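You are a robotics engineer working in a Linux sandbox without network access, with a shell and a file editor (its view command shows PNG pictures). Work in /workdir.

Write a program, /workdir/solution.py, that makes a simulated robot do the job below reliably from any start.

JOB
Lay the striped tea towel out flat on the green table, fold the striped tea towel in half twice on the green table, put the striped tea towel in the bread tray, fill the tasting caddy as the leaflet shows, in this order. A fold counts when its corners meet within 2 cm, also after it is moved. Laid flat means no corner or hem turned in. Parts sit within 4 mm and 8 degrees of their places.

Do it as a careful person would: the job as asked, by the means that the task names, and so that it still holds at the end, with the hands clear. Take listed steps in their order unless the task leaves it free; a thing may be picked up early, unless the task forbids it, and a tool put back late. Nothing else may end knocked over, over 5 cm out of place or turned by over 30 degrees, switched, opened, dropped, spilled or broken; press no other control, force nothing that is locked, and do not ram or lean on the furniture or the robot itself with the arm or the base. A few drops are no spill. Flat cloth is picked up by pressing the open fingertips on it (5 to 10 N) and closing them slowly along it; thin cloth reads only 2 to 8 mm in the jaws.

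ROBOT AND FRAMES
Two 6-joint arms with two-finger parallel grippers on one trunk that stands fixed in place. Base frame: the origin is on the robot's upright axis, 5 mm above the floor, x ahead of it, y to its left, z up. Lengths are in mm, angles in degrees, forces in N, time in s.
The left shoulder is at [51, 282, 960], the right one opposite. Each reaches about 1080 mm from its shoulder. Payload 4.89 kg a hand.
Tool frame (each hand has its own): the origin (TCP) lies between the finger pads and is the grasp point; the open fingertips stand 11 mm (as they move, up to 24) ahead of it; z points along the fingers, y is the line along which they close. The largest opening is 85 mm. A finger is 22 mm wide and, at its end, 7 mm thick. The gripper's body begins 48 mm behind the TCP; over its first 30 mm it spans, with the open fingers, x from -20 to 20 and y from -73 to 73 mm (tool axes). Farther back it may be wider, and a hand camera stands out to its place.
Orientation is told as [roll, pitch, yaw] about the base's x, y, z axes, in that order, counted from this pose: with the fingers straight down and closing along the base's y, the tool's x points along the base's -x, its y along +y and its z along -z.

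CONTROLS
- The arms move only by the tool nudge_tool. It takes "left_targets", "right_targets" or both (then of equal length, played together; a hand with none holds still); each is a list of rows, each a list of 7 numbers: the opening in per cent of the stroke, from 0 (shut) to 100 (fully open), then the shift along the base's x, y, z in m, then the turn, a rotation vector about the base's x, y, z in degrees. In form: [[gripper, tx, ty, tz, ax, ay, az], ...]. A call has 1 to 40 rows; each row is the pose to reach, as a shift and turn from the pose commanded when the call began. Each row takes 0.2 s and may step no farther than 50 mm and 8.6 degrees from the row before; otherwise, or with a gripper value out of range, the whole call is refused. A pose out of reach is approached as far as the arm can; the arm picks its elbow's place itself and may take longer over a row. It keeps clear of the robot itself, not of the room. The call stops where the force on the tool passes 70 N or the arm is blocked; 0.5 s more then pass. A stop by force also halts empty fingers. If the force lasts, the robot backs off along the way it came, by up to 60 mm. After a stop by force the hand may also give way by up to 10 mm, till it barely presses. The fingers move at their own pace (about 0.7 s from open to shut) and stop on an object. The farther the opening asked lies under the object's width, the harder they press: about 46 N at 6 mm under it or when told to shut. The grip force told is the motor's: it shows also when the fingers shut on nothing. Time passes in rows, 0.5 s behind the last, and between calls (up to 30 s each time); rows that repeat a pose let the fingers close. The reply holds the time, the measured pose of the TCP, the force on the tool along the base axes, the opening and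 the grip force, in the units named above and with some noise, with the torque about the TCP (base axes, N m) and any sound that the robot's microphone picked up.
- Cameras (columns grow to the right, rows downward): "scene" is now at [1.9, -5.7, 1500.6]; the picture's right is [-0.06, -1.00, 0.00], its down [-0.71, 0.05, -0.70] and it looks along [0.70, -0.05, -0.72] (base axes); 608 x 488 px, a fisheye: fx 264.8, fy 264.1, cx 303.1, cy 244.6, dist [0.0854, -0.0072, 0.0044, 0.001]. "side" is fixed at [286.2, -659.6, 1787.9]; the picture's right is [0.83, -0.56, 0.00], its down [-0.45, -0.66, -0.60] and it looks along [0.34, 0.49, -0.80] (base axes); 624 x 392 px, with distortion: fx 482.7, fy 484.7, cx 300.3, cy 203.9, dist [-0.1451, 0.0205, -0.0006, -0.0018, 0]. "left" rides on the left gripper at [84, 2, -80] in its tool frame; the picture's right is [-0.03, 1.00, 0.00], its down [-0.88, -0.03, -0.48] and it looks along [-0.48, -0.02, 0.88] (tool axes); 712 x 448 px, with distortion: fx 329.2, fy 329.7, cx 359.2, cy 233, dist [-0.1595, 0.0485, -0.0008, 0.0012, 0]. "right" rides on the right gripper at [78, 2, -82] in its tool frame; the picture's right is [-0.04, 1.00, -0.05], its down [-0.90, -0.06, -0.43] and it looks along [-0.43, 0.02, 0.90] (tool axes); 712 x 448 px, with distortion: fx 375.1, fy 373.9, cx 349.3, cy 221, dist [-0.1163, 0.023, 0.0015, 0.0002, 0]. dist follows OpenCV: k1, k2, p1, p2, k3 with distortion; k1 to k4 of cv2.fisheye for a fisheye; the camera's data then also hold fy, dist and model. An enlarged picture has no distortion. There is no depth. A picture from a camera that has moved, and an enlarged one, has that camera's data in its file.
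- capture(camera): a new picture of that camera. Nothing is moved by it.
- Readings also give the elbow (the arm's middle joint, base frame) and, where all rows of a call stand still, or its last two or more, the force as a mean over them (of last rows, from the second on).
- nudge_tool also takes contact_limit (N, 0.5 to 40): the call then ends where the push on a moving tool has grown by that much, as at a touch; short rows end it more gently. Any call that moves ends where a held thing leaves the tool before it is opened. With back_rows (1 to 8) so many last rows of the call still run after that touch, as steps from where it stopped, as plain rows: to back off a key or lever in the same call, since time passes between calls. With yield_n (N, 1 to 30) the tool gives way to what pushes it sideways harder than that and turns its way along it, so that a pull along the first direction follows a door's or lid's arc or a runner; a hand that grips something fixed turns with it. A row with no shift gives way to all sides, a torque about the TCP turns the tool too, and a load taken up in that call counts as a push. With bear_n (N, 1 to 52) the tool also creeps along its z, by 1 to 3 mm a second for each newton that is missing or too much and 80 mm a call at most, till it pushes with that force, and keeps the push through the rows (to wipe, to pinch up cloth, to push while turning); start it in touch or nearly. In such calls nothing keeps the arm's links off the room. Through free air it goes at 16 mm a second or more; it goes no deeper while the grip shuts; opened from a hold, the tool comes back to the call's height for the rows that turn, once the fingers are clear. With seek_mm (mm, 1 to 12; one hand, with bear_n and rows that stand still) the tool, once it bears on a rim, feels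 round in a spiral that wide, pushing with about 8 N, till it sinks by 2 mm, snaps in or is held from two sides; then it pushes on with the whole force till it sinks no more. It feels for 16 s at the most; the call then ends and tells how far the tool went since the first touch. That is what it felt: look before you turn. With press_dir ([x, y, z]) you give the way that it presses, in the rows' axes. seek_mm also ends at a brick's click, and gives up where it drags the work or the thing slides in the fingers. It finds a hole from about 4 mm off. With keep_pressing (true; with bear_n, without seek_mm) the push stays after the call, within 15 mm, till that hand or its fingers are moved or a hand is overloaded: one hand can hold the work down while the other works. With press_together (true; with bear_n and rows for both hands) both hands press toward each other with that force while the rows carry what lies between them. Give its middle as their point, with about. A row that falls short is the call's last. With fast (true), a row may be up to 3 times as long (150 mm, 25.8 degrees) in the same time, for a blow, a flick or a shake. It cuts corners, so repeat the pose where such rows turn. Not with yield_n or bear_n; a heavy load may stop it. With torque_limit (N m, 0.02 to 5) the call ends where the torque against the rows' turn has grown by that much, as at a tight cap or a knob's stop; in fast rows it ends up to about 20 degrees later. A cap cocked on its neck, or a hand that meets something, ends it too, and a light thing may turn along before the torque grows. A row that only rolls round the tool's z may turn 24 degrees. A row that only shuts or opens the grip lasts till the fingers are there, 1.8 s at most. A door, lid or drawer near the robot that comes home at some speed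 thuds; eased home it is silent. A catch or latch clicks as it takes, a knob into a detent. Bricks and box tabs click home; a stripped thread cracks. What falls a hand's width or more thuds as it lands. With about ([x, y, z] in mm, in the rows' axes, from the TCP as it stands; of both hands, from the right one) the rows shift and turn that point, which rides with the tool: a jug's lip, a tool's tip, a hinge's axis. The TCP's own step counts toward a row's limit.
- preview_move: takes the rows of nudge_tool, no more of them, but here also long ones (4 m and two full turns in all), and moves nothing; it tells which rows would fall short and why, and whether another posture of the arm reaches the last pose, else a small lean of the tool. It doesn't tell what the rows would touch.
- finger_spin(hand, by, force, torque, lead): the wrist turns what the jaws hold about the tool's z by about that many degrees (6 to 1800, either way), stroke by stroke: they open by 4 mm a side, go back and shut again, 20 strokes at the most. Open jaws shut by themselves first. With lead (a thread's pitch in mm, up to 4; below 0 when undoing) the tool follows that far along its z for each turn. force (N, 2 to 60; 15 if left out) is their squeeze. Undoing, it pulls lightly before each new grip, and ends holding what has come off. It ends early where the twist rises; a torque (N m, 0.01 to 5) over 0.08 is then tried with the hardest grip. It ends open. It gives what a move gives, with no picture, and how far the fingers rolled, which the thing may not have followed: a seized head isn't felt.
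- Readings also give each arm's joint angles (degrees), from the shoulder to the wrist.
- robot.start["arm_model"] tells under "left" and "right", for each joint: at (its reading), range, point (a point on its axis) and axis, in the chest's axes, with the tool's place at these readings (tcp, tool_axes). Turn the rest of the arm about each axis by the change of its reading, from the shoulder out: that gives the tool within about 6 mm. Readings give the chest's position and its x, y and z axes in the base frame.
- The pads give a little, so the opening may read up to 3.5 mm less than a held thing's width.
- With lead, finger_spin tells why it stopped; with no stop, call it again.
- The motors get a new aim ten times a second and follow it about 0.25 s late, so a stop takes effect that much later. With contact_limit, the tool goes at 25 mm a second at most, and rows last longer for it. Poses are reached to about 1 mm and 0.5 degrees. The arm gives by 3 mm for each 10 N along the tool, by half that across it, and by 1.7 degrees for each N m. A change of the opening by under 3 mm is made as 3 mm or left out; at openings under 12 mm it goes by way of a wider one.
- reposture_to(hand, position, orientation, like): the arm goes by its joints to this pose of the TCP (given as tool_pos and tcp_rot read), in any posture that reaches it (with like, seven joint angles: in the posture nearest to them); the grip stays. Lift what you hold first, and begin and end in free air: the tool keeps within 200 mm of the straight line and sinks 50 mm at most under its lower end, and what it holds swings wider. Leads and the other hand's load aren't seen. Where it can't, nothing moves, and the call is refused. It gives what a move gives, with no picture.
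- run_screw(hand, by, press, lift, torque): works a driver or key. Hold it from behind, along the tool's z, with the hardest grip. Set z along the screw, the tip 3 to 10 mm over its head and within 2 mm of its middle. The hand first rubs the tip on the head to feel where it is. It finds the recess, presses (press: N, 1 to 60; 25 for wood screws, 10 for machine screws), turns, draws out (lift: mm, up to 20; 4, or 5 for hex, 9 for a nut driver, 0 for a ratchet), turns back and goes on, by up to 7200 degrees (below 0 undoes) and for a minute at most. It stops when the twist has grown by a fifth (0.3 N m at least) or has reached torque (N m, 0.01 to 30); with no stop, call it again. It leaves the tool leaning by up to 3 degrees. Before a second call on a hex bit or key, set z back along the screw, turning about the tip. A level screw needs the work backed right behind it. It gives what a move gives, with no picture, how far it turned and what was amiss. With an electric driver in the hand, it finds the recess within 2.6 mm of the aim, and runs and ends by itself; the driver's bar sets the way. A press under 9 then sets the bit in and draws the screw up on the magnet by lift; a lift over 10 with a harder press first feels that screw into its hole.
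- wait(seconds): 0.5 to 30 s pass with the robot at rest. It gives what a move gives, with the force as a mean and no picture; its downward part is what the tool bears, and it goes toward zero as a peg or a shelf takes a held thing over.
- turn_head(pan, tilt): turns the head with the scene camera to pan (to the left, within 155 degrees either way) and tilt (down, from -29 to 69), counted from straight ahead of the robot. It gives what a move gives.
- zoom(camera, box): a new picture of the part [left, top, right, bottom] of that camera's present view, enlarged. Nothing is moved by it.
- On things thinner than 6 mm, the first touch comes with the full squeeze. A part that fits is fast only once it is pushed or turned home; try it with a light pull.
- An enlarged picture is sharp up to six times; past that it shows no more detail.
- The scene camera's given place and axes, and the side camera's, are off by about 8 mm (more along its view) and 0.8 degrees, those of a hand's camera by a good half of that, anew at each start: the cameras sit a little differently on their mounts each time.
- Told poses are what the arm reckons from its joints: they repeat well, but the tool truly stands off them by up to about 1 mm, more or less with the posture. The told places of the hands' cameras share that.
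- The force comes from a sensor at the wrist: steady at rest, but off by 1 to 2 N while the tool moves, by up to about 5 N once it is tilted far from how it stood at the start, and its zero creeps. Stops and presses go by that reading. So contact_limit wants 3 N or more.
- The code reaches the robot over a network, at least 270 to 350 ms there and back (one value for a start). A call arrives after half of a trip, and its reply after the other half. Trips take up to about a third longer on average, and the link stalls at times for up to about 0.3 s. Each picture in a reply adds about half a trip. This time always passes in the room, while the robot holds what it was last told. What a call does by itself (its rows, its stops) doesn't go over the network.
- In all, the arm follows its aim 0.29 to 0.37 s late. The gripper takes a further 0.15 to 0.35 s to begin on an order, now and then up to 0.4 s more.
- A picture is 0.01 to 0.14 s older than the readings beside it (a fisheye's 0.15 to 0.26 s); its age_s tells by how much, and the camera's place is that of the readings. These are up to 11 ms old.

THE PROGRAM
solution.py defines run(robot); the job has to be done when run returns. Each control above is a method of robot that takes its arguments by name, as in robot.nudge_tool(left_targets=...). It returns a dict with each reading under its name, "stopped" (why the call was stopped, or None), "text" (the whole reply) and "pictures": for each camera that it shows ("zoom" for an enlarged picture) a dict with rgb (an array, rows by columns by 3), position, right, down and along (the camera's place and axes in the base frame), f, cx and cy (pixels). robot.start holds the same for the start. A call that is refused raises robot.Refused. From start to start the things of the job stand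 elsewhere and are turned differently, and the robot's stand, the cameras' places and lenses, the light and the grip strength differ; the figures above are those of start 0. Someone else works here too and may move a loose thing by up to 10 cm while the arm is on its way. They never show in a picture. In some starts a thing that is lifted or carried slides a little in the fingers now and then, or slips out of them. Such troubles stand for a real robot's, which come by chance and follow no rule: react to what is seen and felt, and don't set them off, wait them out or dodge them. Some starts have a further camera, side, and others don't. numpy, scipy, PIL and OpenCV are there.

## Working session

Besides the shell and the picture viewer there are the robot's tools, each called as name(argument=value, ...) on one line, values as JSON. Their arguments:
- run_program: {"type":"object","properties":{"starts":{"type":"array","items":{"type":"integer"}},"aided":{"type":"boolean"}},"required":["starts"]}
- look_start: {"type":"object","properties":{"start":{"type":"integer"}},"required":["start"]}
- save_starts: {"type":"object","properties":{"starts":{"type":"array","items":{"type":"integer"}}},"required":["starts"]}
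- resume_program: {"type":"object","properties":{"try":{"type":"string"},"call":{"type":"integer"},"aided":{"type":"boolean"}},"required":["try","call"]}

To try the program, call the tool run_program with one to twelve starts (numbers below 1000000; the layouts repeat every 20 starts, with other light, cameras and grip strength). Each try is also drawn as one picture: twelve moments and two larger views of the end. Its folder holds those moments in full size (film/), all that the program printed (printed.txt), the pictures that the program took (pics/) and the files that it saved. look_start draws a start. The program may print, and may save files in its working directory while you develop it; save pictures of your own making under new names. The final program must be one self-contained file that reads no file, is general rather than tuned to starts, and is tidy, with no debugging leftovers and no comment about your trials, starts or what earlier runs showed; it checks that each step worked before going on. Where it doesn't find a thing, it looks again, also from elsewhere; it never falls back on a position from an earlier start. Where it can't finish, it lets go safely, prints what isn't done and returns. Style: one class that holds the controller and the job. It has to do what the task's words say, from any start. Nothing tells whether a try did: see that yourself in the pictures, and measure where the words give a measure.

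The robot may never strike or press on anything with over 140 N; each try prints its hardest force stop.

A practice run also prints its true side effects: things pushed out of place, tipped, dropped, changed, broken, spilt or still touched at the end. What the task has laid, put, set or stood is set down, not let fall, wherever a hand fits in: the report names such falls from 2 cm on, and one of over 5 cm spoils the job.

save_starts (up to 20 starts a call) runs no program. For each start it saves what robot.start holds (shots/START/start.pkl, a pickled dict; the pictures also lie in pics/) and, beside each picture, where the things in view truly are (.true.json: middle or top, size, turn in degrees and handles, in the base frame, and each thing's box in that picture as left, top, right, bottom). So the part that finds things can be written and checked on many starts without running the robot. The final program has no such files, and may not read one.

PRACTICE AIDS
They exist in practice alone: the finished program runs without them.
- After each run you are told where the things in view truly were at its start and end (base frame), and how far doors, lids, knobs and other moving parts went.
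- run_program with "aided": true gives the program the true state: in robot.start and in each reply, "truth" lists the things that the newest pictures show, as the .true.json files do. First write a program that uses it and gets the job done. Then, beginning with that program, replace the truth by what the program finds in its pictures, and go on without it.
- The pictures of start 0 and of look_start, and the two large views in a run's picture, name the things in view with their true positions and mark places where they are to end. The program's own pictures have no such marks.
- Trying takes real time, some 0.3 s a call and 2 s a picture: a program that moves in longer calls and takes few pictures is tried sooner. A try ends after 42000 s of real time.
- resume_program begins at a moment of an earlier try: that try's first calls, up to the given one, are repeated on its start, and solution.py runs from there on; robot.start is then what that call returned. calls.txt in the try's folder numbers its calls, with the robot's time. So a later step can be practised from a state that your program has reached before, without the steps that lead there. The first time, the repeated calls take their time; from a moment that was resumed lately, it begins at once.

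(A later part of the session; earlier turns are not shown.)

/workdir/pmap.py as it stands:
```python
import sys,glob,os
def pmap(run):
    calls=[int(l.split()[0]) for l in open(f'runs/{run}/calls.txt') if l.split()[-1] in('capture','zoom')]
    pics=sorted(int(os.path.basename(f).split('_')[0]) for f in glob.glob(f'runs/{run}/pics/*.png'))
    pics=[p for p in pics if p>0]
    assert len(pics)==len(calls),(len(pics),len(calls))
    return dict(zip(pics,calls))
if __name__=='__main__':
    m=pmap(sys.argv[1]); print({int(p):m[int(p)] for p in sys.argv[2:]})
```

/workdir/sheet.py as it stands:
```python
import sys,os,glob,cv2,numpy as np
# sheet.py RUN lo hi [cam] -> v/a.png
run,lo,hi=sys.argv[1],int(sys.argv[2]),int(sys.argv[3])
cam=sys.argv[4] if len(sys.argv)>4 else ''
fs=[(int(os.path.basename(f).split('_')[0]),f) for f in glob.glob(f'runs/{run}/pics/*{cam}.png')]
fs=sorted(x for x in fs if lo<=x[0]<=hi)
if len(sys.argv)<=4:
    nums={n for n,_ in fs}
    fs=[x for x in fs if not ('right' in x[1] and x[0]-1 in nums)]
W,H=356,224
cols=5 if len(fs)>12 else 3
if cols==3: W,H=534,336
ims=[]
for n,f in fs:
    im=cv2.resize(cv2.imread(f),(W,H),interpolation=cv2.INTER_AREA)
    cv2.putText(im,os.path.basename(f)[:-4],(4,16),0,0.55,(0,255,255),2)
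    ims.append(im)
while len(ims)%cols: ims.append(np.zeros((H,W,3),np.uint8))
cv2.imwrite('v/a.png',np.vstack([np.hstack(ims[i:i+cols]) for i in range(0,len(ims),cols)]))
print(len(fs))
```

```bash
cd /workdir; cat src/s_fold.py
```

```text
    # ------------------------------------------------------------ folding

    def halve(self, towel):
        """Lift the towel by its middle line, so that the halves hang together, and draw them onto the table."""
        corners = self.spread_corners(towel)
        crease = unit(corners[0] + corners[3] - corners[1] - corners[2])
        holds = self.plan_pinch([(hem_point(towel, corners.mean(axis=0), way) - 22 * way, bearing(-way))
                                 for way in (crease, -crease)], strict=3)
        if not holds:
            return
        self.hover(holds)
        if self.bare_cells([self.look("left")], cloth_points(towel, 8)[None, ::20], NAP)[0].mean() > 0.05:
            return
        lacking = holds
        for attempt in range(3):
            self.pinch(lacking, PINCH + 5 * attempt)
            self.debug("pinched", [self.gap(hand) for hand in HANDS])
            lacking = {hand: holds[hand] for hand in holds if not self.has_cloth(hand) or self.gap(hand) < 0.9}
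            if not lacking:
                break
        left, right = holds["left"][:2], holds["right"][:2]
        middle, spin = (left + right) / 2, wrap(self.ahead + 90 - bearing(left - right))
        hang, before, back = dist(corners[0], corners[3]) / 2, self.spot(-45, self.bed), -heading(self.ahead)
        up = [(middle + share * (before - middle), hang + 50, share * spin, 0 * back) for share in np.linspace(0, 1, 5)]
        down = [(self.spot(depth, self.bed), height, spin, lean * back)
                for depth, height, lean in ((40, 45, 16), (hang, 22, 40), (hang + 30, 4, 40))]
        if (len(self.holders()) == 2 and self.carry_line(holds, up[0], speed=80, settle=1) and self.debug("up") is None
                and self.carry_line(holds, *up[1:], (before, 70, spin, 0 * back), speed=110, settle=2)
                and self.carry_line(holds, *down, speed=90, settle=1)):
            self.let_go(HANDS, 22.0)
        self.put_down()

    def quarter_turn(self, towel, spin):
        """Turn the folded towel, which lies crossways, where it has the most room; tell how it lies then."""
        room = self.room_map(self.relief(self.parts))[0]
        goal = max((self.spot(160, self.bed + aside) for aside in sorted(range(-40, 41, 5), key=abs)),
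                   key=lambda place: min(room[self.cell_of(place)], 200))
        for _ in range(3):
            corners = self.corners_of(towel)
            depth, width = side_lengths(corners).mean(axis=1)
            if depth > width:
                break
            angle = bearing(corners[0] + corners[3] - corners[1] - corners[2]) - 90
            spots = np.outer([1, -1], [np.copysign(depth / 2 - 28, spin), 76])
            strokes = [placed(spots, corners.mean(axis=0), angle),
                       *(placed(spots, goal, turned) for turned in np.linspace(angle, self.ahead + spin, 6))]
            self.rub(dict(zip(HANDS, np.swapaxes(strokes, 0, 1))), self.ahead + spin - angle)
            towel = self.see_towel(130.0)
        return towel

    def take_end(self, towel, grips, overhang):
        """Slide the near end of the folded towel over the table's edge and grip all its layers.

        Each hand grips at a share of that end, counted from the left. Tell where the near and the far
        corners then lie on the table, the left ones first.
        """
        lengths = side_lengths(self.corners_of(towel))[0]
        for attempt in range(7):
            corners = self.on_table(self.corners_of(towel))
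            fars = corners[[3, 2]]
            nears = np.array([far + length * unit(near - far) for near, far, length in zip(corners, fars, lengths)])
            near, far = nears.mean(axis=0), fars.mean(axis=0)
            self.debug("ends", nears.ravel(), fars.ravel())
            if max(abs(near[0] + overhang), abs(bearing(far - near))) > 3 + attempt:
                self.slide_towel(self.spot(*(near + far) / 2), self.ahead + bearing(far - near),
                                 self.spot(lengths.mean() / 2 - overhang, self.bed), -bearing(far - near))
            elif self.take_overhang({hand: np.interp(share, [0, 1], nears[:, 1]) for hand, share in grips.items()}):
                self.debug("pinched", [self.gap(hand) for hand in grips])
                return nears, fars
            else:
                self.let_go(grips)
            towel = self.see_towel(130.0)
        raise Trouble("the folded towel could not be gripped")

    def hem_shift(self, view, left, right):
        """How far beyond its former corners a view shows the left part of the far hem."""
        along = unit(right - left)
        bare = self.bare_cells([view], left + grid((-15, 10), (30, 60)) @ [across(along), along], NAP)[0]
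        return max(np.median(np.argmax(bare, axis=1)) - 15, 0)

    def turn_over(self, towel):
        """Take the near end of the once folded towel and lay it, in a slack arc, on the far end."""
        tracks, ends, ahead = {}, {}, heading(self.ahead)
        nears, fars = self.take_end(towel, {"left": 0.12, "right": 0.88}, OVERHANG)
        aside = (fars - nears)[:, 1] @ [0.7, 0.3] + 5
        for hand, near, far in zip(HANDS, nears[:, 0], fars[:, 0]):
            start = self.hold(hand)
            depth, left = self.on_table(start)
            ends[hand] = np.r_[self.spot(far - (depth - near), left + aside), 9, start[3], -EDGE_LEAN * ahead]
            tracks[hand] = [raised(start + share * (ends[hand] - start), rise * (far - near))
                            for share, rise in ((0.15, 0.17), (0.5, 0.35), (0.85, 0.17))]
        self.lead(tracks, speed=70, settle=1)
        slid = self.hem_shift(self.look("left"), *(self.spot(*far) for far in fars))
        self.debug("aloft", slid)
        self.lead({hand: [end + [*slid * ahead, 0, 0, 0, 0]] for hand, end in ends.items()}, speed=70, settle=1)
        self.debug("down", [self.gap(hand) for hand in HANDS])
        self.let_go(HANDS, 22.0)

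    def misfit(self, towel, depth, width):
        """By how much the folded towel's outline is off the size that it has where its edges meet."""
        excess = np.sort(cv2.minAreaRect(outline(towel["mask"]))[1]) - [depth, width]
        self.debug("folded", excess, depth, width)
        return abs(excess).max()

    def hem_falls_short(self, towel):
        """Whether the upper half's hem shows as a line on the halved towel, well behind the lower half's."""
        left, right = self.corners_of(towel)[:2]
        along = unit(right - left)
        strip = at(left + grid((5, 5), (48, dist(left, right) - 5)) @ [across(along), along], self.floor + NAP)
        images, seen = zip(*(sample(view, strip) for view in towel["views"]))
        edges = [abs(cv2.Sobel(shades(image)[..., 0], cv2.CV_32F, 1, 0) / 4).clip(0, 0.2) for image in images]
        edge = np.average(edges, axis=0, weights=[shrink(part, 3) + 1e-3 for part in seen])
        edge = np.pad(edge - ndimage.median_filter(edge, (1, 15)), ((0, 0), (20, 0)))
        rows = np.arange(len(edge))
        clarity = max(edge[rows, np.rint(np.linspace(*ends, len(rows))).astype(int) + 15].mean()
                      for ends in itertools.product(range(-14, 42), repeat=2) if max(ends) > 12)
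        self.debug("top hem", 1000 * clarity)
        return clarity > 0.037

    def fold_twice(self, towel, tolerance):
        """Halve the towel's length, then its width; tell how it lies then, or None if its edges do not meet."""
        length = (side_lengths(self.spread_corners(towel)).max(axis=1) * [1, TOWEL_SHAPE]).max()
        width = length / TOWEL_SHAPE
        for _ in range(3):
            self.halve(towel)
            towel = self.draw_clear(self.see_towel(130.0))
            if not self.is_spread(towel, 1.2):
                break
        if self.misfit(towel, length / 2, width) > tolerance or self.hem_falls_short(towel):
            return None
        self.turn_over(self.quarter_turn(towel, -90))
        towel = self.see_towel(130.0)
        return None if self.misfit(towel, width / 2, length / 2) > tolerance else towel

    # ------------------------------------------------------------ into the tray

    def follow_tray(self, view):
        """Find the tray again by its rim, whatever lies in it; tell whether it has moved."""
        signs = np.ones(self.top.shape, np.float32)
        for height in (TRAY_FLOOR, TRAY_HEIGHT):
            image, seen = sample(view, at(self.cells, self.floor + height))
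            tint = shades(image) - view["table"]
            signs = np.minimum(signs, seen * (is_wood(tint).astype(np.float32) - is_table(tint)))
        middle, angle, *sides = self.tray
        near, fits = np.linalg.norm(self.cells - middle, axis=-1) < 120, []
        for spin in range(-30, 31, 2):
            shape = np.all(2 * abs(placed(grid((-200, -200), (201, 201), CELL), 0.0, -angle - spin)) < sides, axis=-1)
            match = near * cv2.filter2D(signs, -1, 2.0 * shape - grow(shape, 5) - shrink(shape, 5))
            fits.append((match.max(), spin, self.cells[np.unravel_index(match.argmax(), match.shape)]))
        clarity, spin, place = max(fits)
        self.debug("rim", clarity, spin, place - middle)
        moved = clarity > 1200 and max(dist(place, middle), 2 * abs(spin)) > 10
        if moved:
            self.tray = (place, angle + spin, *sides)
        return moved

    def put_in_tray(self, towel):
        """Let the folded towel hang beyond the tray and draw it in over the far rim; tell whether it lies inside."""
        nears, fars = self.take_end(self.quarter_turn(towel, 90), {"left": PACKET_GRIP}, OVERHANG + 4)
        self.debug("taken")
        holds, length, way = {"left": self.hold("left")}, (fars - nears)[:, 0].mean(), heading(self.ahead)
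        hang, aside, spin = length - OVERHANG, (0.5 - PACKET_GRIP) * dist(*nears), 0.0
        for _ in range(3):
            start = self.hold("left")[:2]
            self.carry_line(holds, (start + 60 * way, 100, spin, EDGE_LEAN * way),
                            (start + 100 * way, hang + 60, spin, 25 * way), speed=80, settle=1)
            for _ in range(3):
                middle, angle, room, _ = self.tray
                spin = wrap(angle - self.ahead, 180)
                way = heading(self.ahead + spin)
                rim = middle + (room / 2 - 5) * way + aside * across(way)
                end = min(room - 50, (room + length) / 2 - 19)
                self.carry_line(holds, (rim + 45 * way, hang + 60, spin, 25 * way), speed=100, settle=2)
                self.travel({"right": self.vantage("right", middle, self.ahead + 90, 400, -15, 46)}, settle=1)
                if not self.follow_tray(self.look("right")):
                    break
            inward = [(rim - inside * way, height, spin, EDGE_LEAN * way)
                      for inside, height in ((0.25 * hang, 0.8 * hang), (0.7 * hang, 85), (end - 15, 55), (end, 22))]
            kept = (self.has_cloth("left")
                    and self.carry_line(holds, (rim + 45 * way, hang + 4, spin, 25 * way), speed=100, settle=1)
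                    and self.carry_line(holds, *inward, speed=70, settle=1))
            if not kept or not self.follow_tray(self.look("right")):
                break
        self.let_go(["left"], 18.0)
        return self.lies_in_tray(length)

    def cloth_by_tray(self):
        """Look down on the tray; tell the map's cells under the largest piece of cloth in or around it."""
        middle = self.tray[0]
        self.swing("left", self.vantage("left", middle, self.outward("left", middle), 400, 12, 12), settle=1)
        view = self.look("left")
        self.follow_tray(view)
        image, seen = sample(view, at(self.cells, self.floor + TRAY_FLOOR + NAP))
        tint = shades(image) - view["table"]
        near = self.top & ~grow(self.leaflet > 0, 8) & (np.linalg.norm(self.cells - middle, axis=-1) < 330)
        white = seen & near & ~is_wood(tint) & ~is_table(tint)
        return next(iter(blobs(shrink(grow(shrink(white, 2), 7), 5), 300)), np.zeros_like(white))

    def lies_in_tray(self, length):
        """Whether an oblong of cloth of this length shows inside the tray's rim."""
        cloth = self.cloth_by_tray()
        if not cloth.any():
            return False
        seen = CELL * max(cv2.minAreaRect(outline(cloth))[1])
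        inside = shrink(self.covers(*self.tray), 2)[cloth].mean()
        self.debug("tray", seen - length, inside)
        return abs(seen - length) < 30 and CELL ** 2 * cloth.sum() > 0.5 * length ** 2 and inside > 0.97

    def fetch_back(self):
        """Pinch up the towel if it lies in or around the tray, and lay it on the bed."""
        for attempt in range(3):
            depth = ndimage.distance_transform_edt(self.cloth_by_tray())
            places = self.cells[depth > 3][np.argsort(-depth[depth > 3])]
            plans = (self.plan_pinch([(place, self.ahead + 60 * attempt)], ["left"]) for place in places[::40][:15])
            holds = next(filter(None, plans), None)
            if not holds:
                return
            self.hover(holds)
            if self.pinch(holds, PINCH + 10):
                self.facing["left"] = holds["left"][3] - self.ahead
                self.lead({"left": [raised(holds["left"], 350)]}, speed=120)
                self.put_down()
                return
            self.let_go(holds)

    # ------------------------------------------------------------ the caddy

    def see_caddy(self):
        """Look down on the caddy, note where it and the parts stand, and tell the view."""
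        for yaw, height in ((0, 310), (40, 340), (-40, 360), (70, 380)):
            middle = self.caddy[:2]
            self.swing("right", self.vantage("right", middle, self.outward("right", middle) + yaw, height, 10), settle=2)
            view = self.look("right")
            fit, clarity = fit_caddy(view, self.floor, self.caddy)
            self.debug("caddy", fit - self.caddy, clarity)
            if clarity < CADDY_CLARITY or dist(fit[:2], middle) > 3:
                fit = next(iter(self.caddies([view], middle - 230, middle + 230)), None)
            if fit is not None:
                self.caddy = fit
                self.note_parts([view], middle - 260, middle + 260)
                for part in self.parts:
                    if part["foot"]:
                        self.centre(part, view)
                return view
        raise Trouble("the caddy was not found")

    def fill_caddy(self):
        """Stand the pots in the row away from the labels, then each jar by the label of its colour."""
        view = self.see_caddy()
        (*_, facing, _), kinds = read_labels(view, self.floor, self.caddy)
        for _ in range(18):
            sockets = placed(SOCKETS * self.caddy[3], self.caddy[:2], facing + wrap(self.caddy[2] - facing, 180))
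            loose, empty = self.parts, []
            for kind, socket in zip(kinds, sockets):
                others = [p for p in loose if p["kind"] != kind or p["fallen"] or dist(p["place"], socket) > 3.5]
                if len(others) == len(loose):
                    empty.append((kind, socket))
                loose = others
            self.debug("fill", kinds, [min(dist(p["place"], s) for s in sockets) for p in self.parts])
            if not empty:
                return
            kind, socket = empty[0]
            part = min((p for p in loose if p["kind"] == kind), key=lambda p: dist(p["place"], socket), default=None)
            if self.stand_up() or part is None or not self.carry_part(part, socket, SOCKET_FLOOR * self.scale):
                self.see_things()
            self.see_caddy()
        raise Trouble("not all the parts sit in the caddy")

    # ------------------------------------------------------------ the job

    def stow_towel(self):
        """Lay the towel flat, fold it twice and put it in the tray, beginning again where a step fails."""
        for attempt, tolerance in enumerate((12, 12, 13, 14, 15, 17)):
            if self.done == 2:
                self.fetch_back()
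            self.done = 0
            towel = self.lay_flat(folded=attempt > 0)
            self.done = 1
            towel = self.fold_twice(towel, tolerance)
            if towel:
                self.done = 2
                if self.put_in_tray(towel):
                    self.done = 3
                    return
        raise Trouble("the towel does not come to lie as it should")

    def withdraw(self):
        """Set down what is held and take both hands clear."""
        self.put_down()
        for hand in HANDS:
            if self.holds_part(hand):
                self.lower_part(hand)
        self.travel({hand: self.rest(hand) for hand in HANDS})

    def work(self):
        """Do the whole job, or say what is left of it."""
        try:
            self.survey()
            self.make_room()
            self.stow_towel()
            self.fill_caddy()
        except Exception as trouble:
            print(f"Stopped, since {trouble}. Not done: {'; '.join(STEPS[self.done:])}.")
        finally:
            self.withdraw()
```

```bash
cd /workdir; python3 sheet.py 074_start115 338 425 right; python3 pmap.py 074_start115 338 341 346 349 351 353 358 364 366 368 372 378 380 383 390; sed -n 255,320p runs/074_start115/calls.txt | tr '\n' ';'
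```

```text
27
{338: 291, 341: 294, 346: 299, 349: 302, 351: 304, 353: 306, 358: 310, 364: 316, 366: 318, 368: 320, 372: 324, 378: 330, 380: 332, 383: 334, 390: 341}
255 760.4 s nudge_tool;256 762.1 s nudge_tool;257 764.0 s nudge_tool;258 766.8 s nudge_tool;259 773.3 s nudge_tool;260 773.7 s capture;261 776.4 s nudge_tool;262 778.0 s nudge_tool;263 780.8 s nudge_tool;264 783.8 s nudge_tool;265 784.2 s capture;266 784.8 s capture;267 787.2 s nudge_tool;268 790.4 s nudge_tool;269 798.9 s nudge_tool;270 801.4 s nudge_tool;271 804.7 s nudge_tool;272 805.1 s capture;273 805.7 s capture;274 810.8 s nudge_tool;275 814.0 s nudge_tool;276 816.5 s nudge_tool;277 819.0 s nudge_tool;278 821.9 s nudge_tool;279 823.6 s nudge_tool;280 828.6 s nudge_tool;281 829.0 s capture;282 829.6 s capture;283 833.5 s nudge_tool;284 835.8 s nudge_tool;285 837.4 s nudge_tool;286 839.3 s nudge_tool;287 842.2 s nudge_tool;288 847.2 s nudge_tool;289 852.9 s nudge_tool;290 855.4 s nudge_tool;291 855.9 s capture;292 858.4 s nudge_tool;293 865.2 s nudge_tool;294 865.5 s capture;295 867.8 s nudge_tool;296 870.7 s nudge_tool;297 875.2 s nudge_tool;298 879.8 s nudge_tool;299 880.2 s capture;300 884.3 s nudge_tool;301 888.1 s nudge_tool;302 888.5 s capture;303 891.6 s nudge_tool;304 892.0 s capture;305 894.6 s nudge_tool;306 895.0 s capture;307 898.0 s nudge_tool;308 900.8 s nudge_tool;309 904.1 s nudge_tool;310 904.5 s capture;311 906.6 s nudge_tool;312 909.3 s nudge_tool;313 911.2 s nudge_tool;314 912.8 s nudge_tool;315 915.5 s nudge_tool;316 915.9 s capture;317 918.9 s nudge_tool;318 919.4 s capture;319 922.0 s nudge_tool;320 922.5 s capture;
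```

View /workdir/v/a.png

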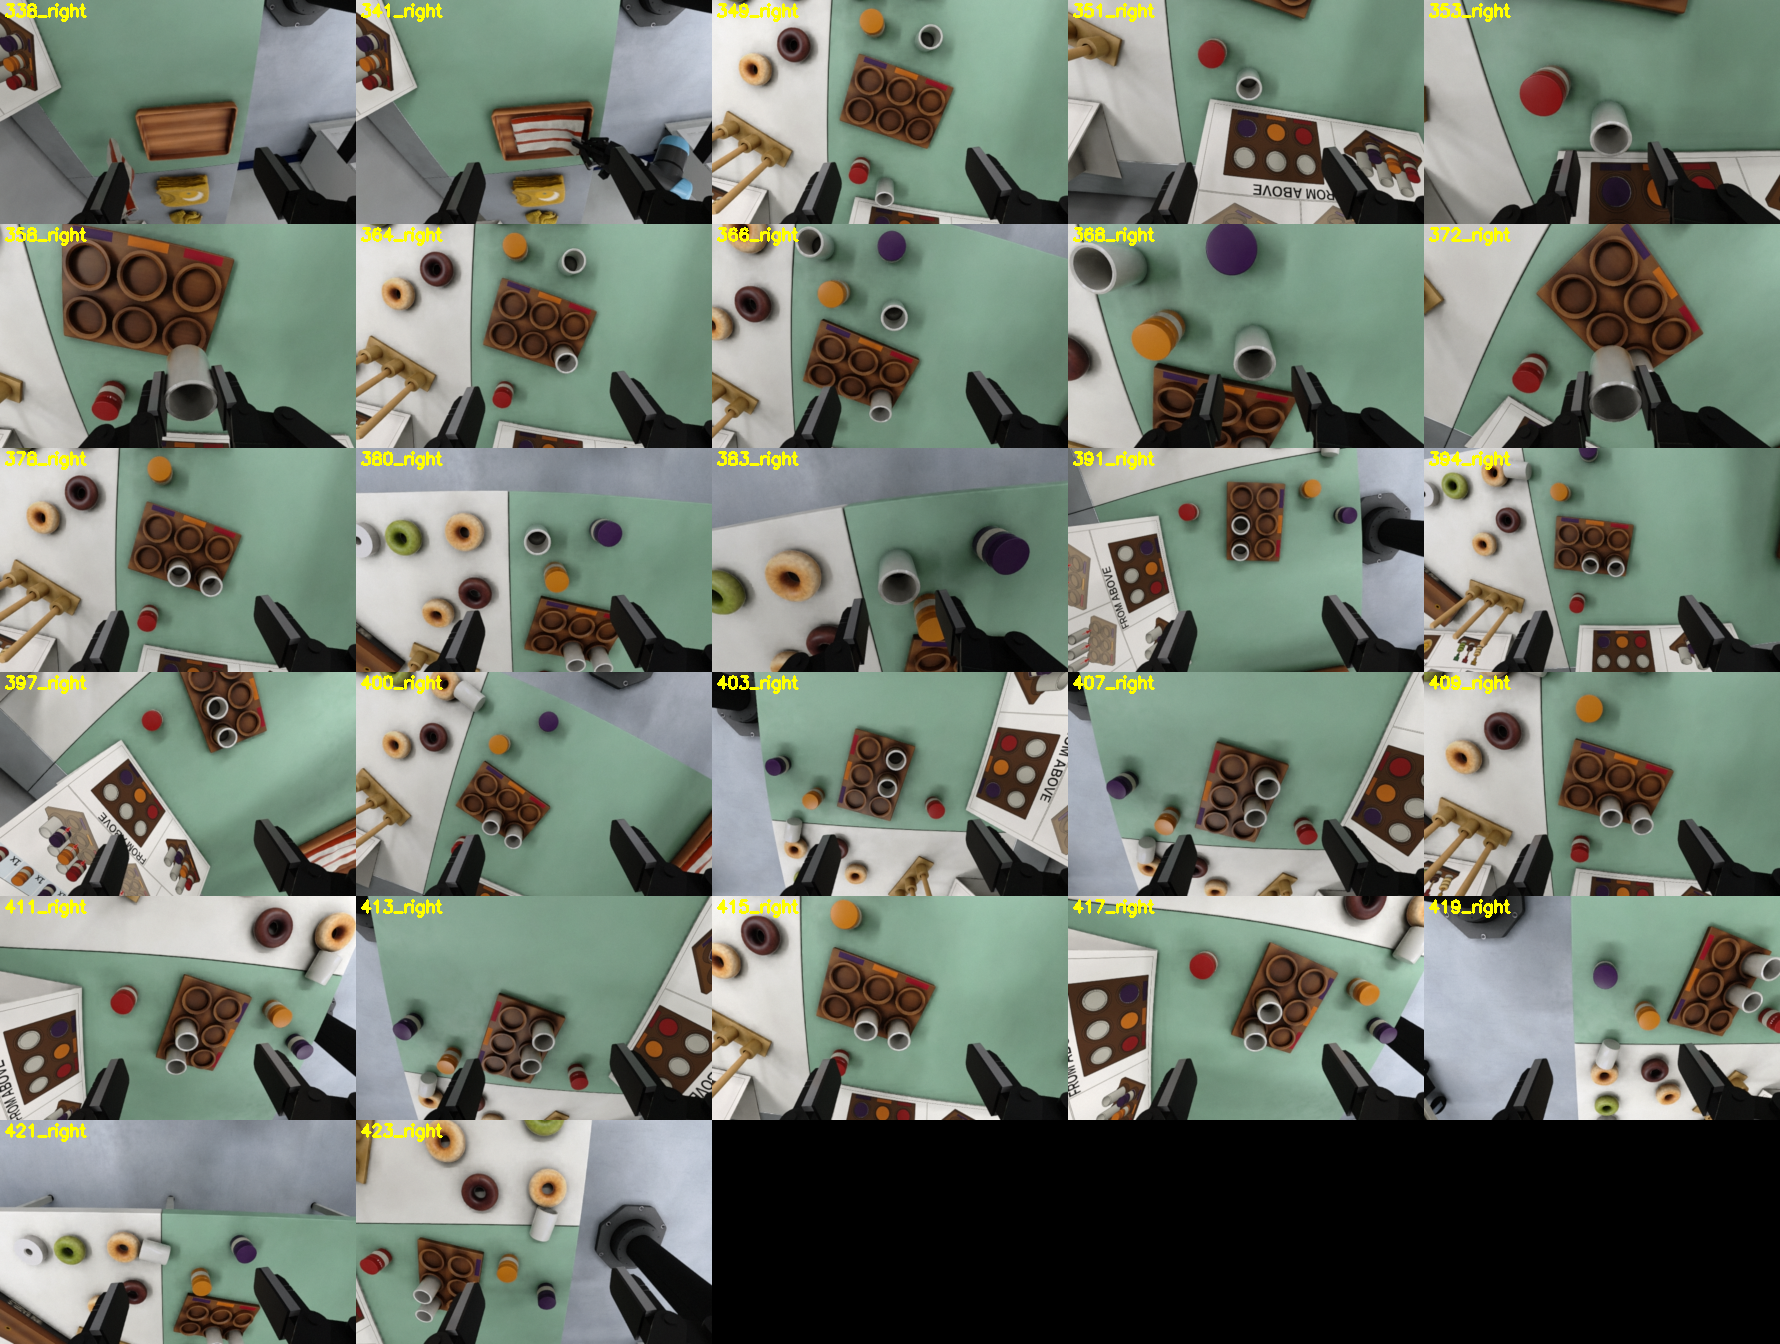

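```bash
cd /workdir; sed -n 330,345p runs/074_start115/calls.txt | tr '\n' ';'; echo; ls runs/074_start117/pics | grep png | sort -n | head -150 | tr '\n' ' '
```

```text
330 944.5 s capture;331 947.9 s nudge_tool;332 948.4 s capture;333 951.0 s nudge_tool;334 951.4 s capture;335 954.3 s nudge_tool;336 957.3 s nudge_tool;337 959.6 s nudge_tool;338 961.5 s nudge_tool;339 963.3 s nudge_tool;340 968.9 s nudge_tool;341 969.3 s capture;342 969.9 s capture;343 975.0 s nudge_tool;344 975.5 s capture;345 976.1 s capture;
000_left.png 000_right.png 000_scene.png 000_side.png 003_scene.png 004_zoom.png 006_left.png 008_right.png 011_left.png 012_right.png 014_left.png 015_right.png 019_left.png 020_right.png 023_left.png 024_right.png 027_left.png 028_right.png 048_left.png 049_right.png 053_right.png 055_right.png 068_right.png 070_right.png 081_left.png 083_right.png 085_left.png 086_right.png 089_left.png 090_right.png 092_left.png 093_right.png 111_left.png 124_left.png 137_left.png 150_left.png 168_left.png 169_right.png 187_left.png 207_left.png 226_right.png 230_left.png 231_right.png 238_left.png 239_right.png 245_left.png 246_right.png 253_left.png 254_right.png 262_left.png 263_right.png 269_left.png 270_right.png 276_left.png 277_right.png 284_left.png 285_right.png 302_left.png 303_right.png 309_left.png 310_right.png 317_left.png 318_right.png 324_left.png 325_right.png 327_left.png 337_left.png 338_right.png 344_left.png 345_right.png 353_left.png 354_right.png 361_left.png 366_left.png 367_right.png 374_left.png 375_right.png 382_left.png 383_right.png 393_right.png 396_right.png 401_left.png 404_right.png 407_right.png 409_right.png 413_right.png 419_right.png 421_right.png 423_right.png 427_right.png 433_right.png 436_right.png 438_right.png 445_left.png 446_right.png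 448_left.png 449_right.png 451_left.png 452_right.png 454_left.png 455_right.png 457_left.png 458_right.png 461_right.png 464_right.png 466_right.png 468_right.png 470_right.png 472_right.png 474_right.png 476_right.png 478_right.png 480_right.png 482_right.png 484_right.png 487_right.png 489_left.png 490_right.png 492_left.png 493_right.png 495_left.png 496_right.png 498_left.png 499_right.png 501_left.png 502_right.png 505_right.png 507_right.png 509_right.png 511_right.png 514_right.png 516_right.png 518_right.png 520_right.png 522_right.png 524_right.png 526_right.png 528_right.png 530_right.png 532_left.png 533_right.png 535_left.png 536_right.png 538_left.png 539_right.png 542_left.png 543_right.png 545_left.png 546_right.png 549_right.png 
```

View /workdir/runs/074_start117/film.png

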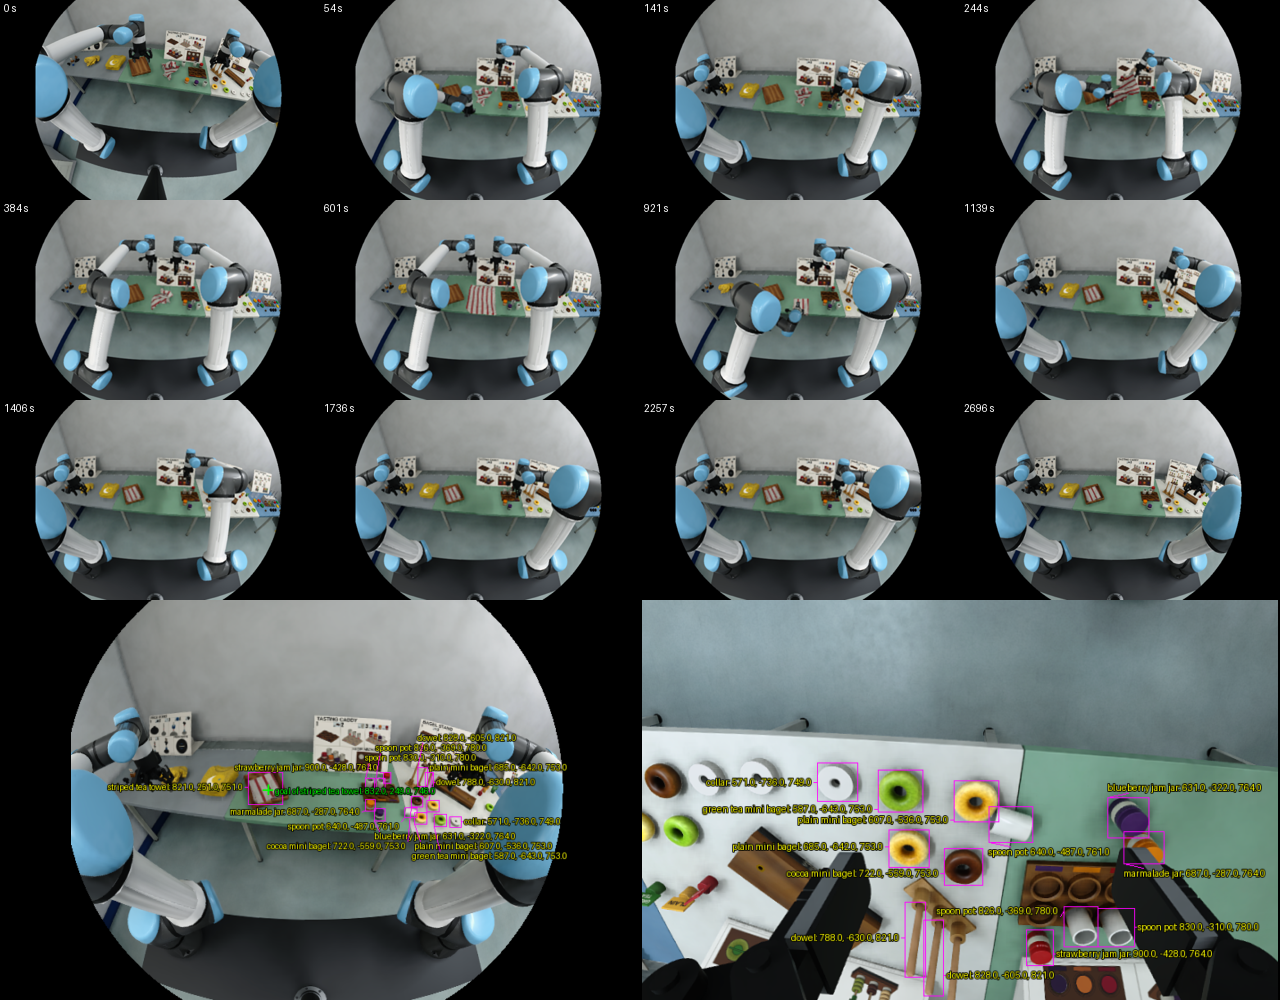

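View /workdir/runs/074_start127/film.png

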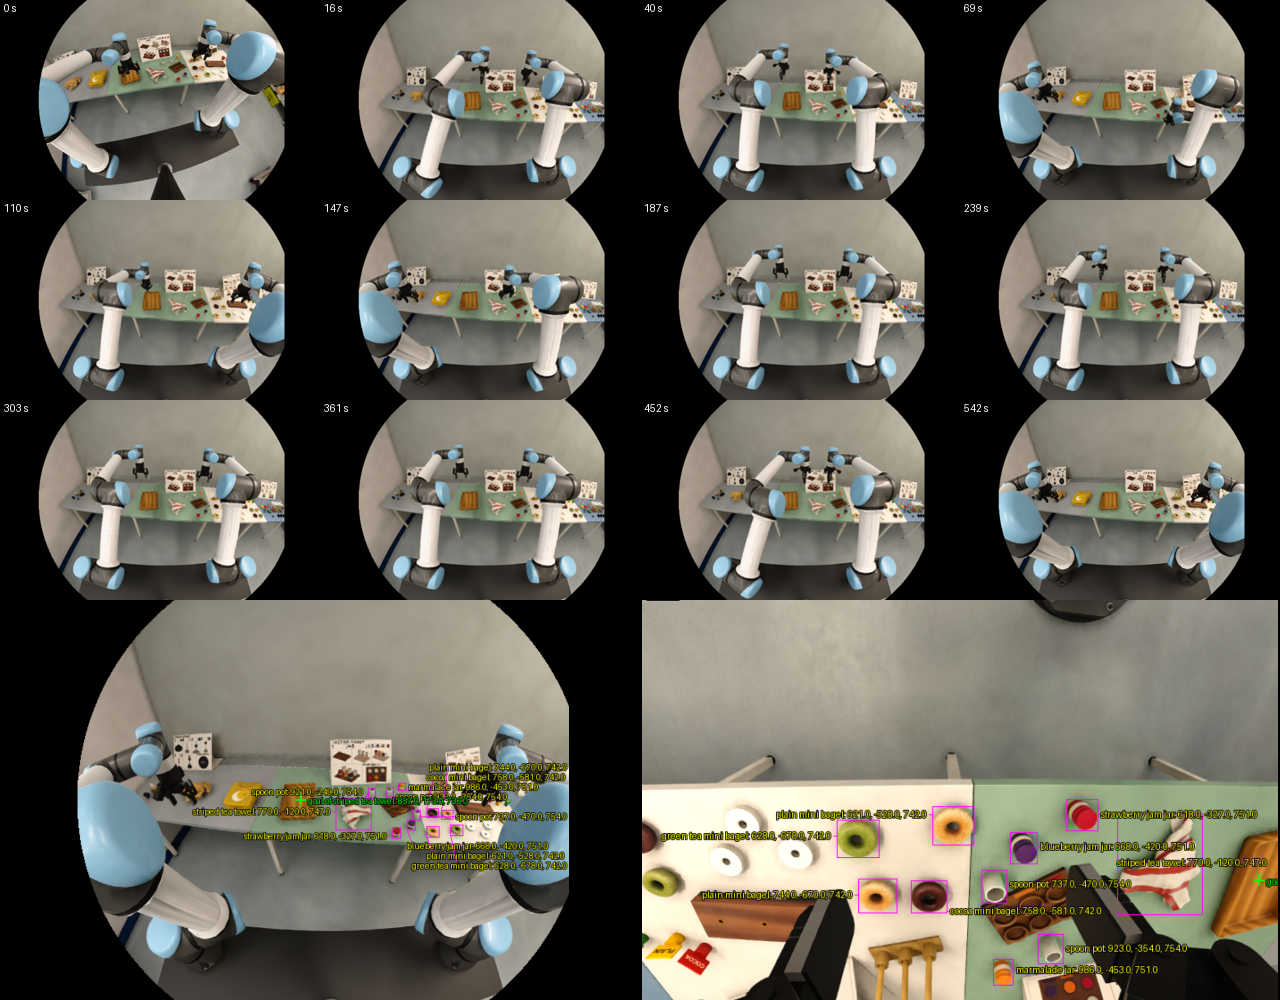

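```bash
cd /workdir; python3 pmap.py 074_start117 436 438 445; grep -n "" runs/074_start117/calls.txt | sed -n 378,395p | tr '\n' ';'; python3 - <<'E'
import cv2,numpy as np
f=lambda r,n:cv2.imread(f'runs/074_start{r}/pics/{n}_right.png')
cv2.imwrite('v/a.png',np.vstack([np.hstack([f(115,380),f(115,383)]),np.hstack([f(117,436),f(117,438)]),np.hstack([f(115,421),f(117,455)])]))
E
```

```text
{436: 385, 438: 387, 445: 394}
378:378 1009.0 s nudge_tool;379:379 1011.6 s nudge_tool;380:380 1013.3 s nudge_tool;381:381 1014.8 s nudge_tool;382:382 1018.9 s nudge_tool;383:383 1019.1 s capture;384:384 1022.0 s nudge_tool;385:385 1022.3 s capture;386:386 1024.6 s nudge_tool;387:387 1024.9 s capture;388:388 1027.6 s nudge_tool;389:389 1030.3 s nudge_tool;390:390 1032.7 s nudge_tool;391:391 1034.4 s nudge_tool;392:392 1035.9 s nudge_tool;393:393 1041.2 s nudge_tool;394:394 1041.5 s capture;395:395 1041.9 s capture;
```

View /workdir/v/a.png

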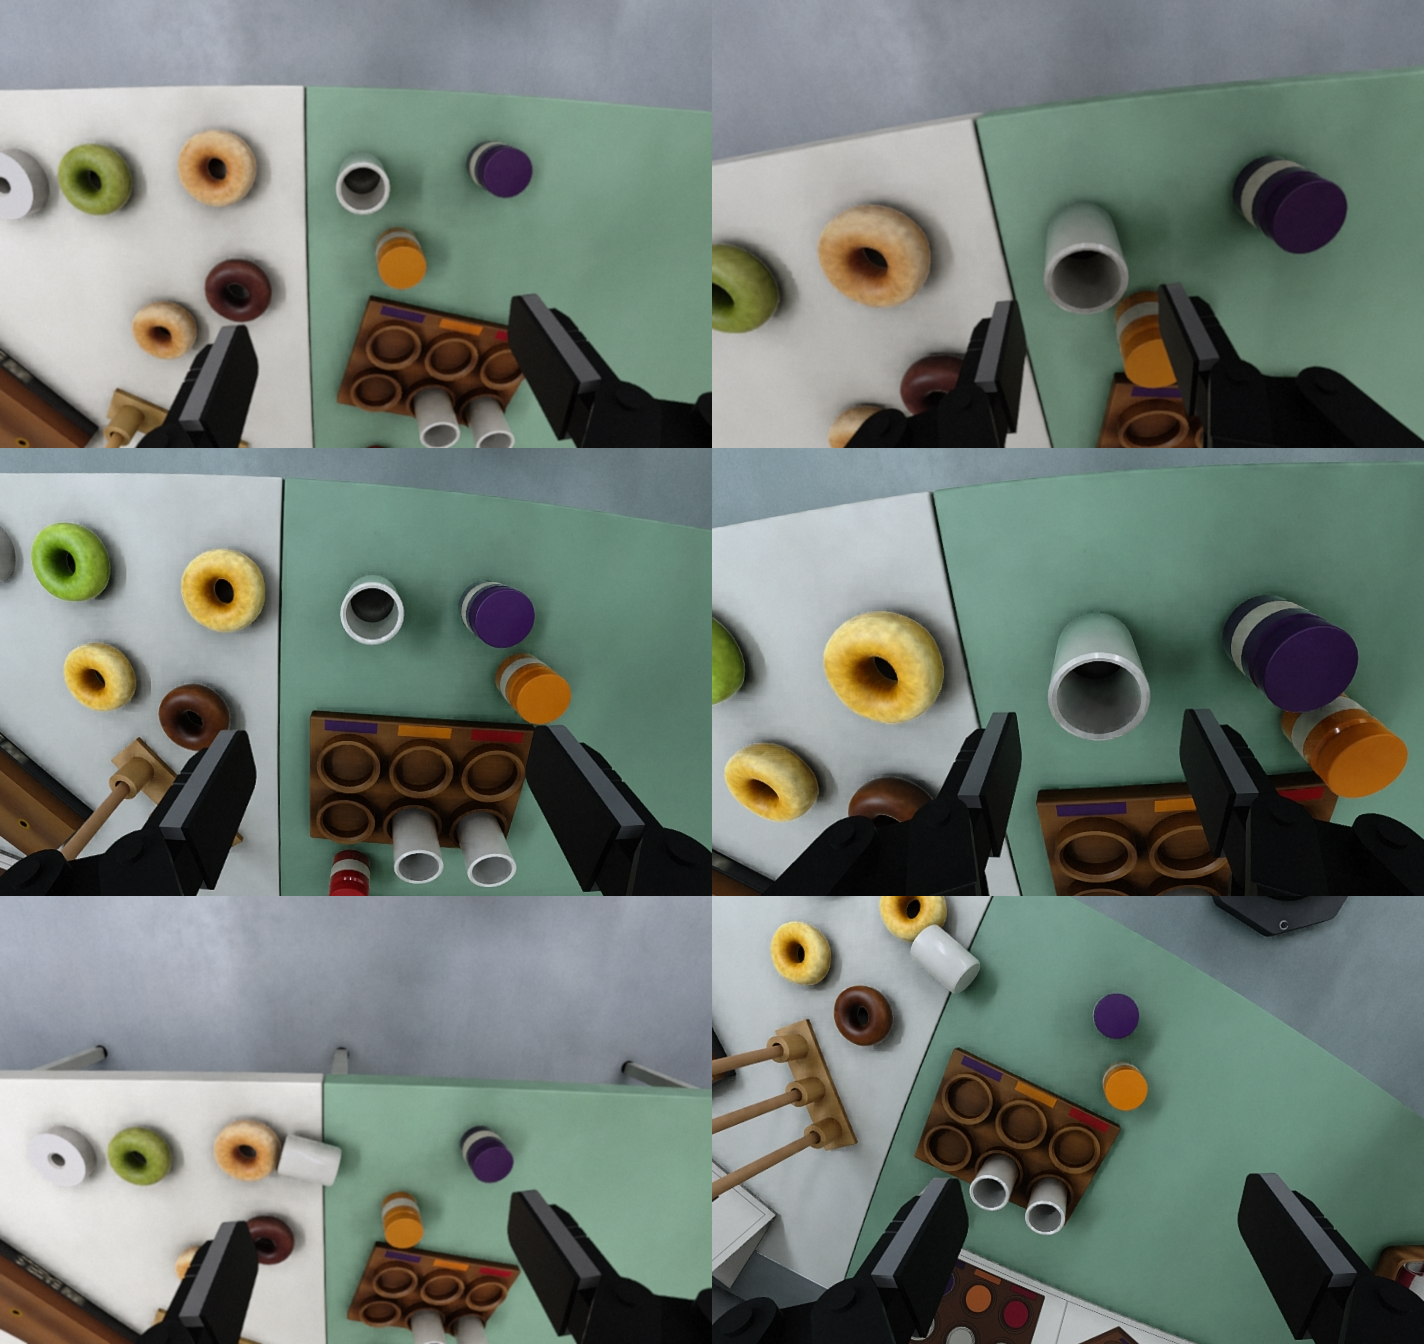

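```bash
cd /workdir; sed -n 15,60p dj.py; sed -n 1,22p exp.py; cat > solution.py <<'E'
def run(robot):
    def show(r):
        print(r["text"][:1500])
        for t in r.get("truth") or []:
            if "pot" in t["name"]: print({k:v for k,v in t.items() if k not in("box",)})
    show(robot.start)
    show(robot.capture(camera="right"))
    robot.wait(seconds=2)
    show(robot.capture(camera="right"))
    show(robot.capture(camera="side"))
E
```

```text
            q=(p[:2]-t['low']).astype(int); cv2.circle(im,tuple(q),3,(0,0,255),-1); cv2.putText(im,str(k),tuple(q+4),0,.45,(0,0,255),1)
    return im[110:550,50:560]
class J(TeaTable):
    nsee=0; ndbg=0; film=('taut',)
    def C(s): return np.array(s.robot.thing('towel')[0]['own_corners']) if s.robot.truth and s.robot.thing('towel') else None
    def read_towel(s,*a,**k):
        t=super().read_towel(*a,**k); s.nsee+=1
        kind='top' if len(a[0])>1 else 'one' if a[0][0]['origin'][2]>s.floor+330 else 'close'
        cv2.imwrite(f'see{s.nsee:02d}_{kind}.png',towel_img(s,t,s.C())[...,::-1])
        pickle.dump(({'views':t['views']},s.C()),open(f'see{s.nsee:02d}.pkl','wb')); save(s,f'see{s.nsee:02d}')
        s.robot.log('TC',kind,tc(s) if s.C() is not None else None,s.C() is not None and [s.robot.thing('towel')[0][k] for k in('lies_open','top_z')])
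        return t
    limit=4500
    def see_towel(s,*a):
        if time.time()-s.robot.t0>s.limit and s.done==0: raise Trouble('dev time limit')
        return super().see_towel(*a)
    def debug(s,name,*a):
        s.robot.log('DBG',name,short(a))
        if name not in s.film: return
        s.nsee+=1
        if not hasattr(s,'sv'): s.sv=make_view(s.robot.capture(camera='scene')['pictures']['scene']); s.sv['rgb']=s.sv['rgb'][:1,:1]
        m=np.mean([s.pose(h)[0] for h in s.holders() or HANDS],0)
        p=project(s.sv,at(m,(m[2]+s.floor)/2)); b=(np.r_[p-75,p+75]).astype(int).tolist()
        cv2.imwrite(f'see{s.nsee:02d}_{name}.png',s.robot.zoom(camera='scene',box=b)['pictures']['zoom']['rgb'][...,::-1])
        if s.C() is not None: s.robot.log('TC',name,tc(s))
trace(TeaTable,'inspect','locate','plan_righting','grasp','carry_part','survey','pinch','take_tip','fetch_corner','trail','unfurl','lay_out','take_overhang','shift_tray','see_things','is_spread','put_in_tray','fill_caddy','slide','rub','sweep','square','halve')

def resume(robot,run,name,call,cls=None):
    r=Rec(robot); j=(cls or J)(r); keep={k:getattr(j,k) for k in('state','aim','opening')}
    restore(j,run,name,False); j.__dict__.update(keep); r.n+=call; j.nsee=0
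    j.opening={h:0.0 if j.gap(h)<10 else j.gap(h) for h in HANDS}
    return r,j

def variant():
    for k in range(20):
        try: os.mkdir(f'/workdir/var/{k}'); print('variant',k); return k
        except FileExistsError: pass
def tc(j):
    C=j.C(); return np.c_[j.on_table(C),C[:,2]-j.floor].round().astype(int).tolist()

def whole(robot):
    r=Rec(robot); j=J(r)
    try: j.work()
    finally: r.log('END done',j.done); save(j,'end')
from dj import *
def tools(j):
    way=heading(j.ahead)
    def H(h,d,z,span,lean=0,yaw=None): return np.array([*j.spot(d,j.bed+SIDE[h]*span/2),z,j.hold(h)[3] if yaw is None else j.ahead+yaw*SIDE[h],*lean*way])
    def go(*S,**o): return j.lead({h:[H(h,*s) for s in S] for h in HANDS},**o)
    return go
def snap(j,name,hands=HANDS):
    for h in hands:
        j.nsee+=1; cv2.imwrite(f'see{j.nsee:02d}_{name}{h[0]}.png',j.robot.capture(camera=h)['pictures'][h]['rgb'][100:,130:580,::-1])
    if j.C() is not None: j.robot.log('TC',name,tc(j))
def fold(j,starts,ends,inset=8.,side=30.,tilt=45.,beyond=0.,drop=10.,pics=True):
    ways=[unit(e-s) for s,e in zip(starts,ends)]
    holds=take(j,starts,ways,inset,side)
    tracks={}
    for (hand,hold),end,other,way in zip(holds.items(),ends,ends[::-1],ways):
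        goal=np.array([*end+(beyond-inset)*way+side*unit(other-end),drop,hold[3],*-tilt*way])
        narrow=np.r_[10*unit(other-end),0,0,0,0]
        rise=dist(goal[:2],hold[:2])*np.eye(6)[2]
        tracks[hand]=[hold+share*(goal-hold)+height*rise+narrow*(share<1) for share,height in ((0.06,0.08),(0.5,0.47),(0.92,0.08),(1,0))]
    j.lead({h:tracks[h][:2] for h in HANDS},speed=90); j.debug('up')
    j.lead({h:tracks[h][2:] for h in HANDS},speed=90,settle=1); j.debug('down')
    if pics: snap(j,'down',['left'])
```

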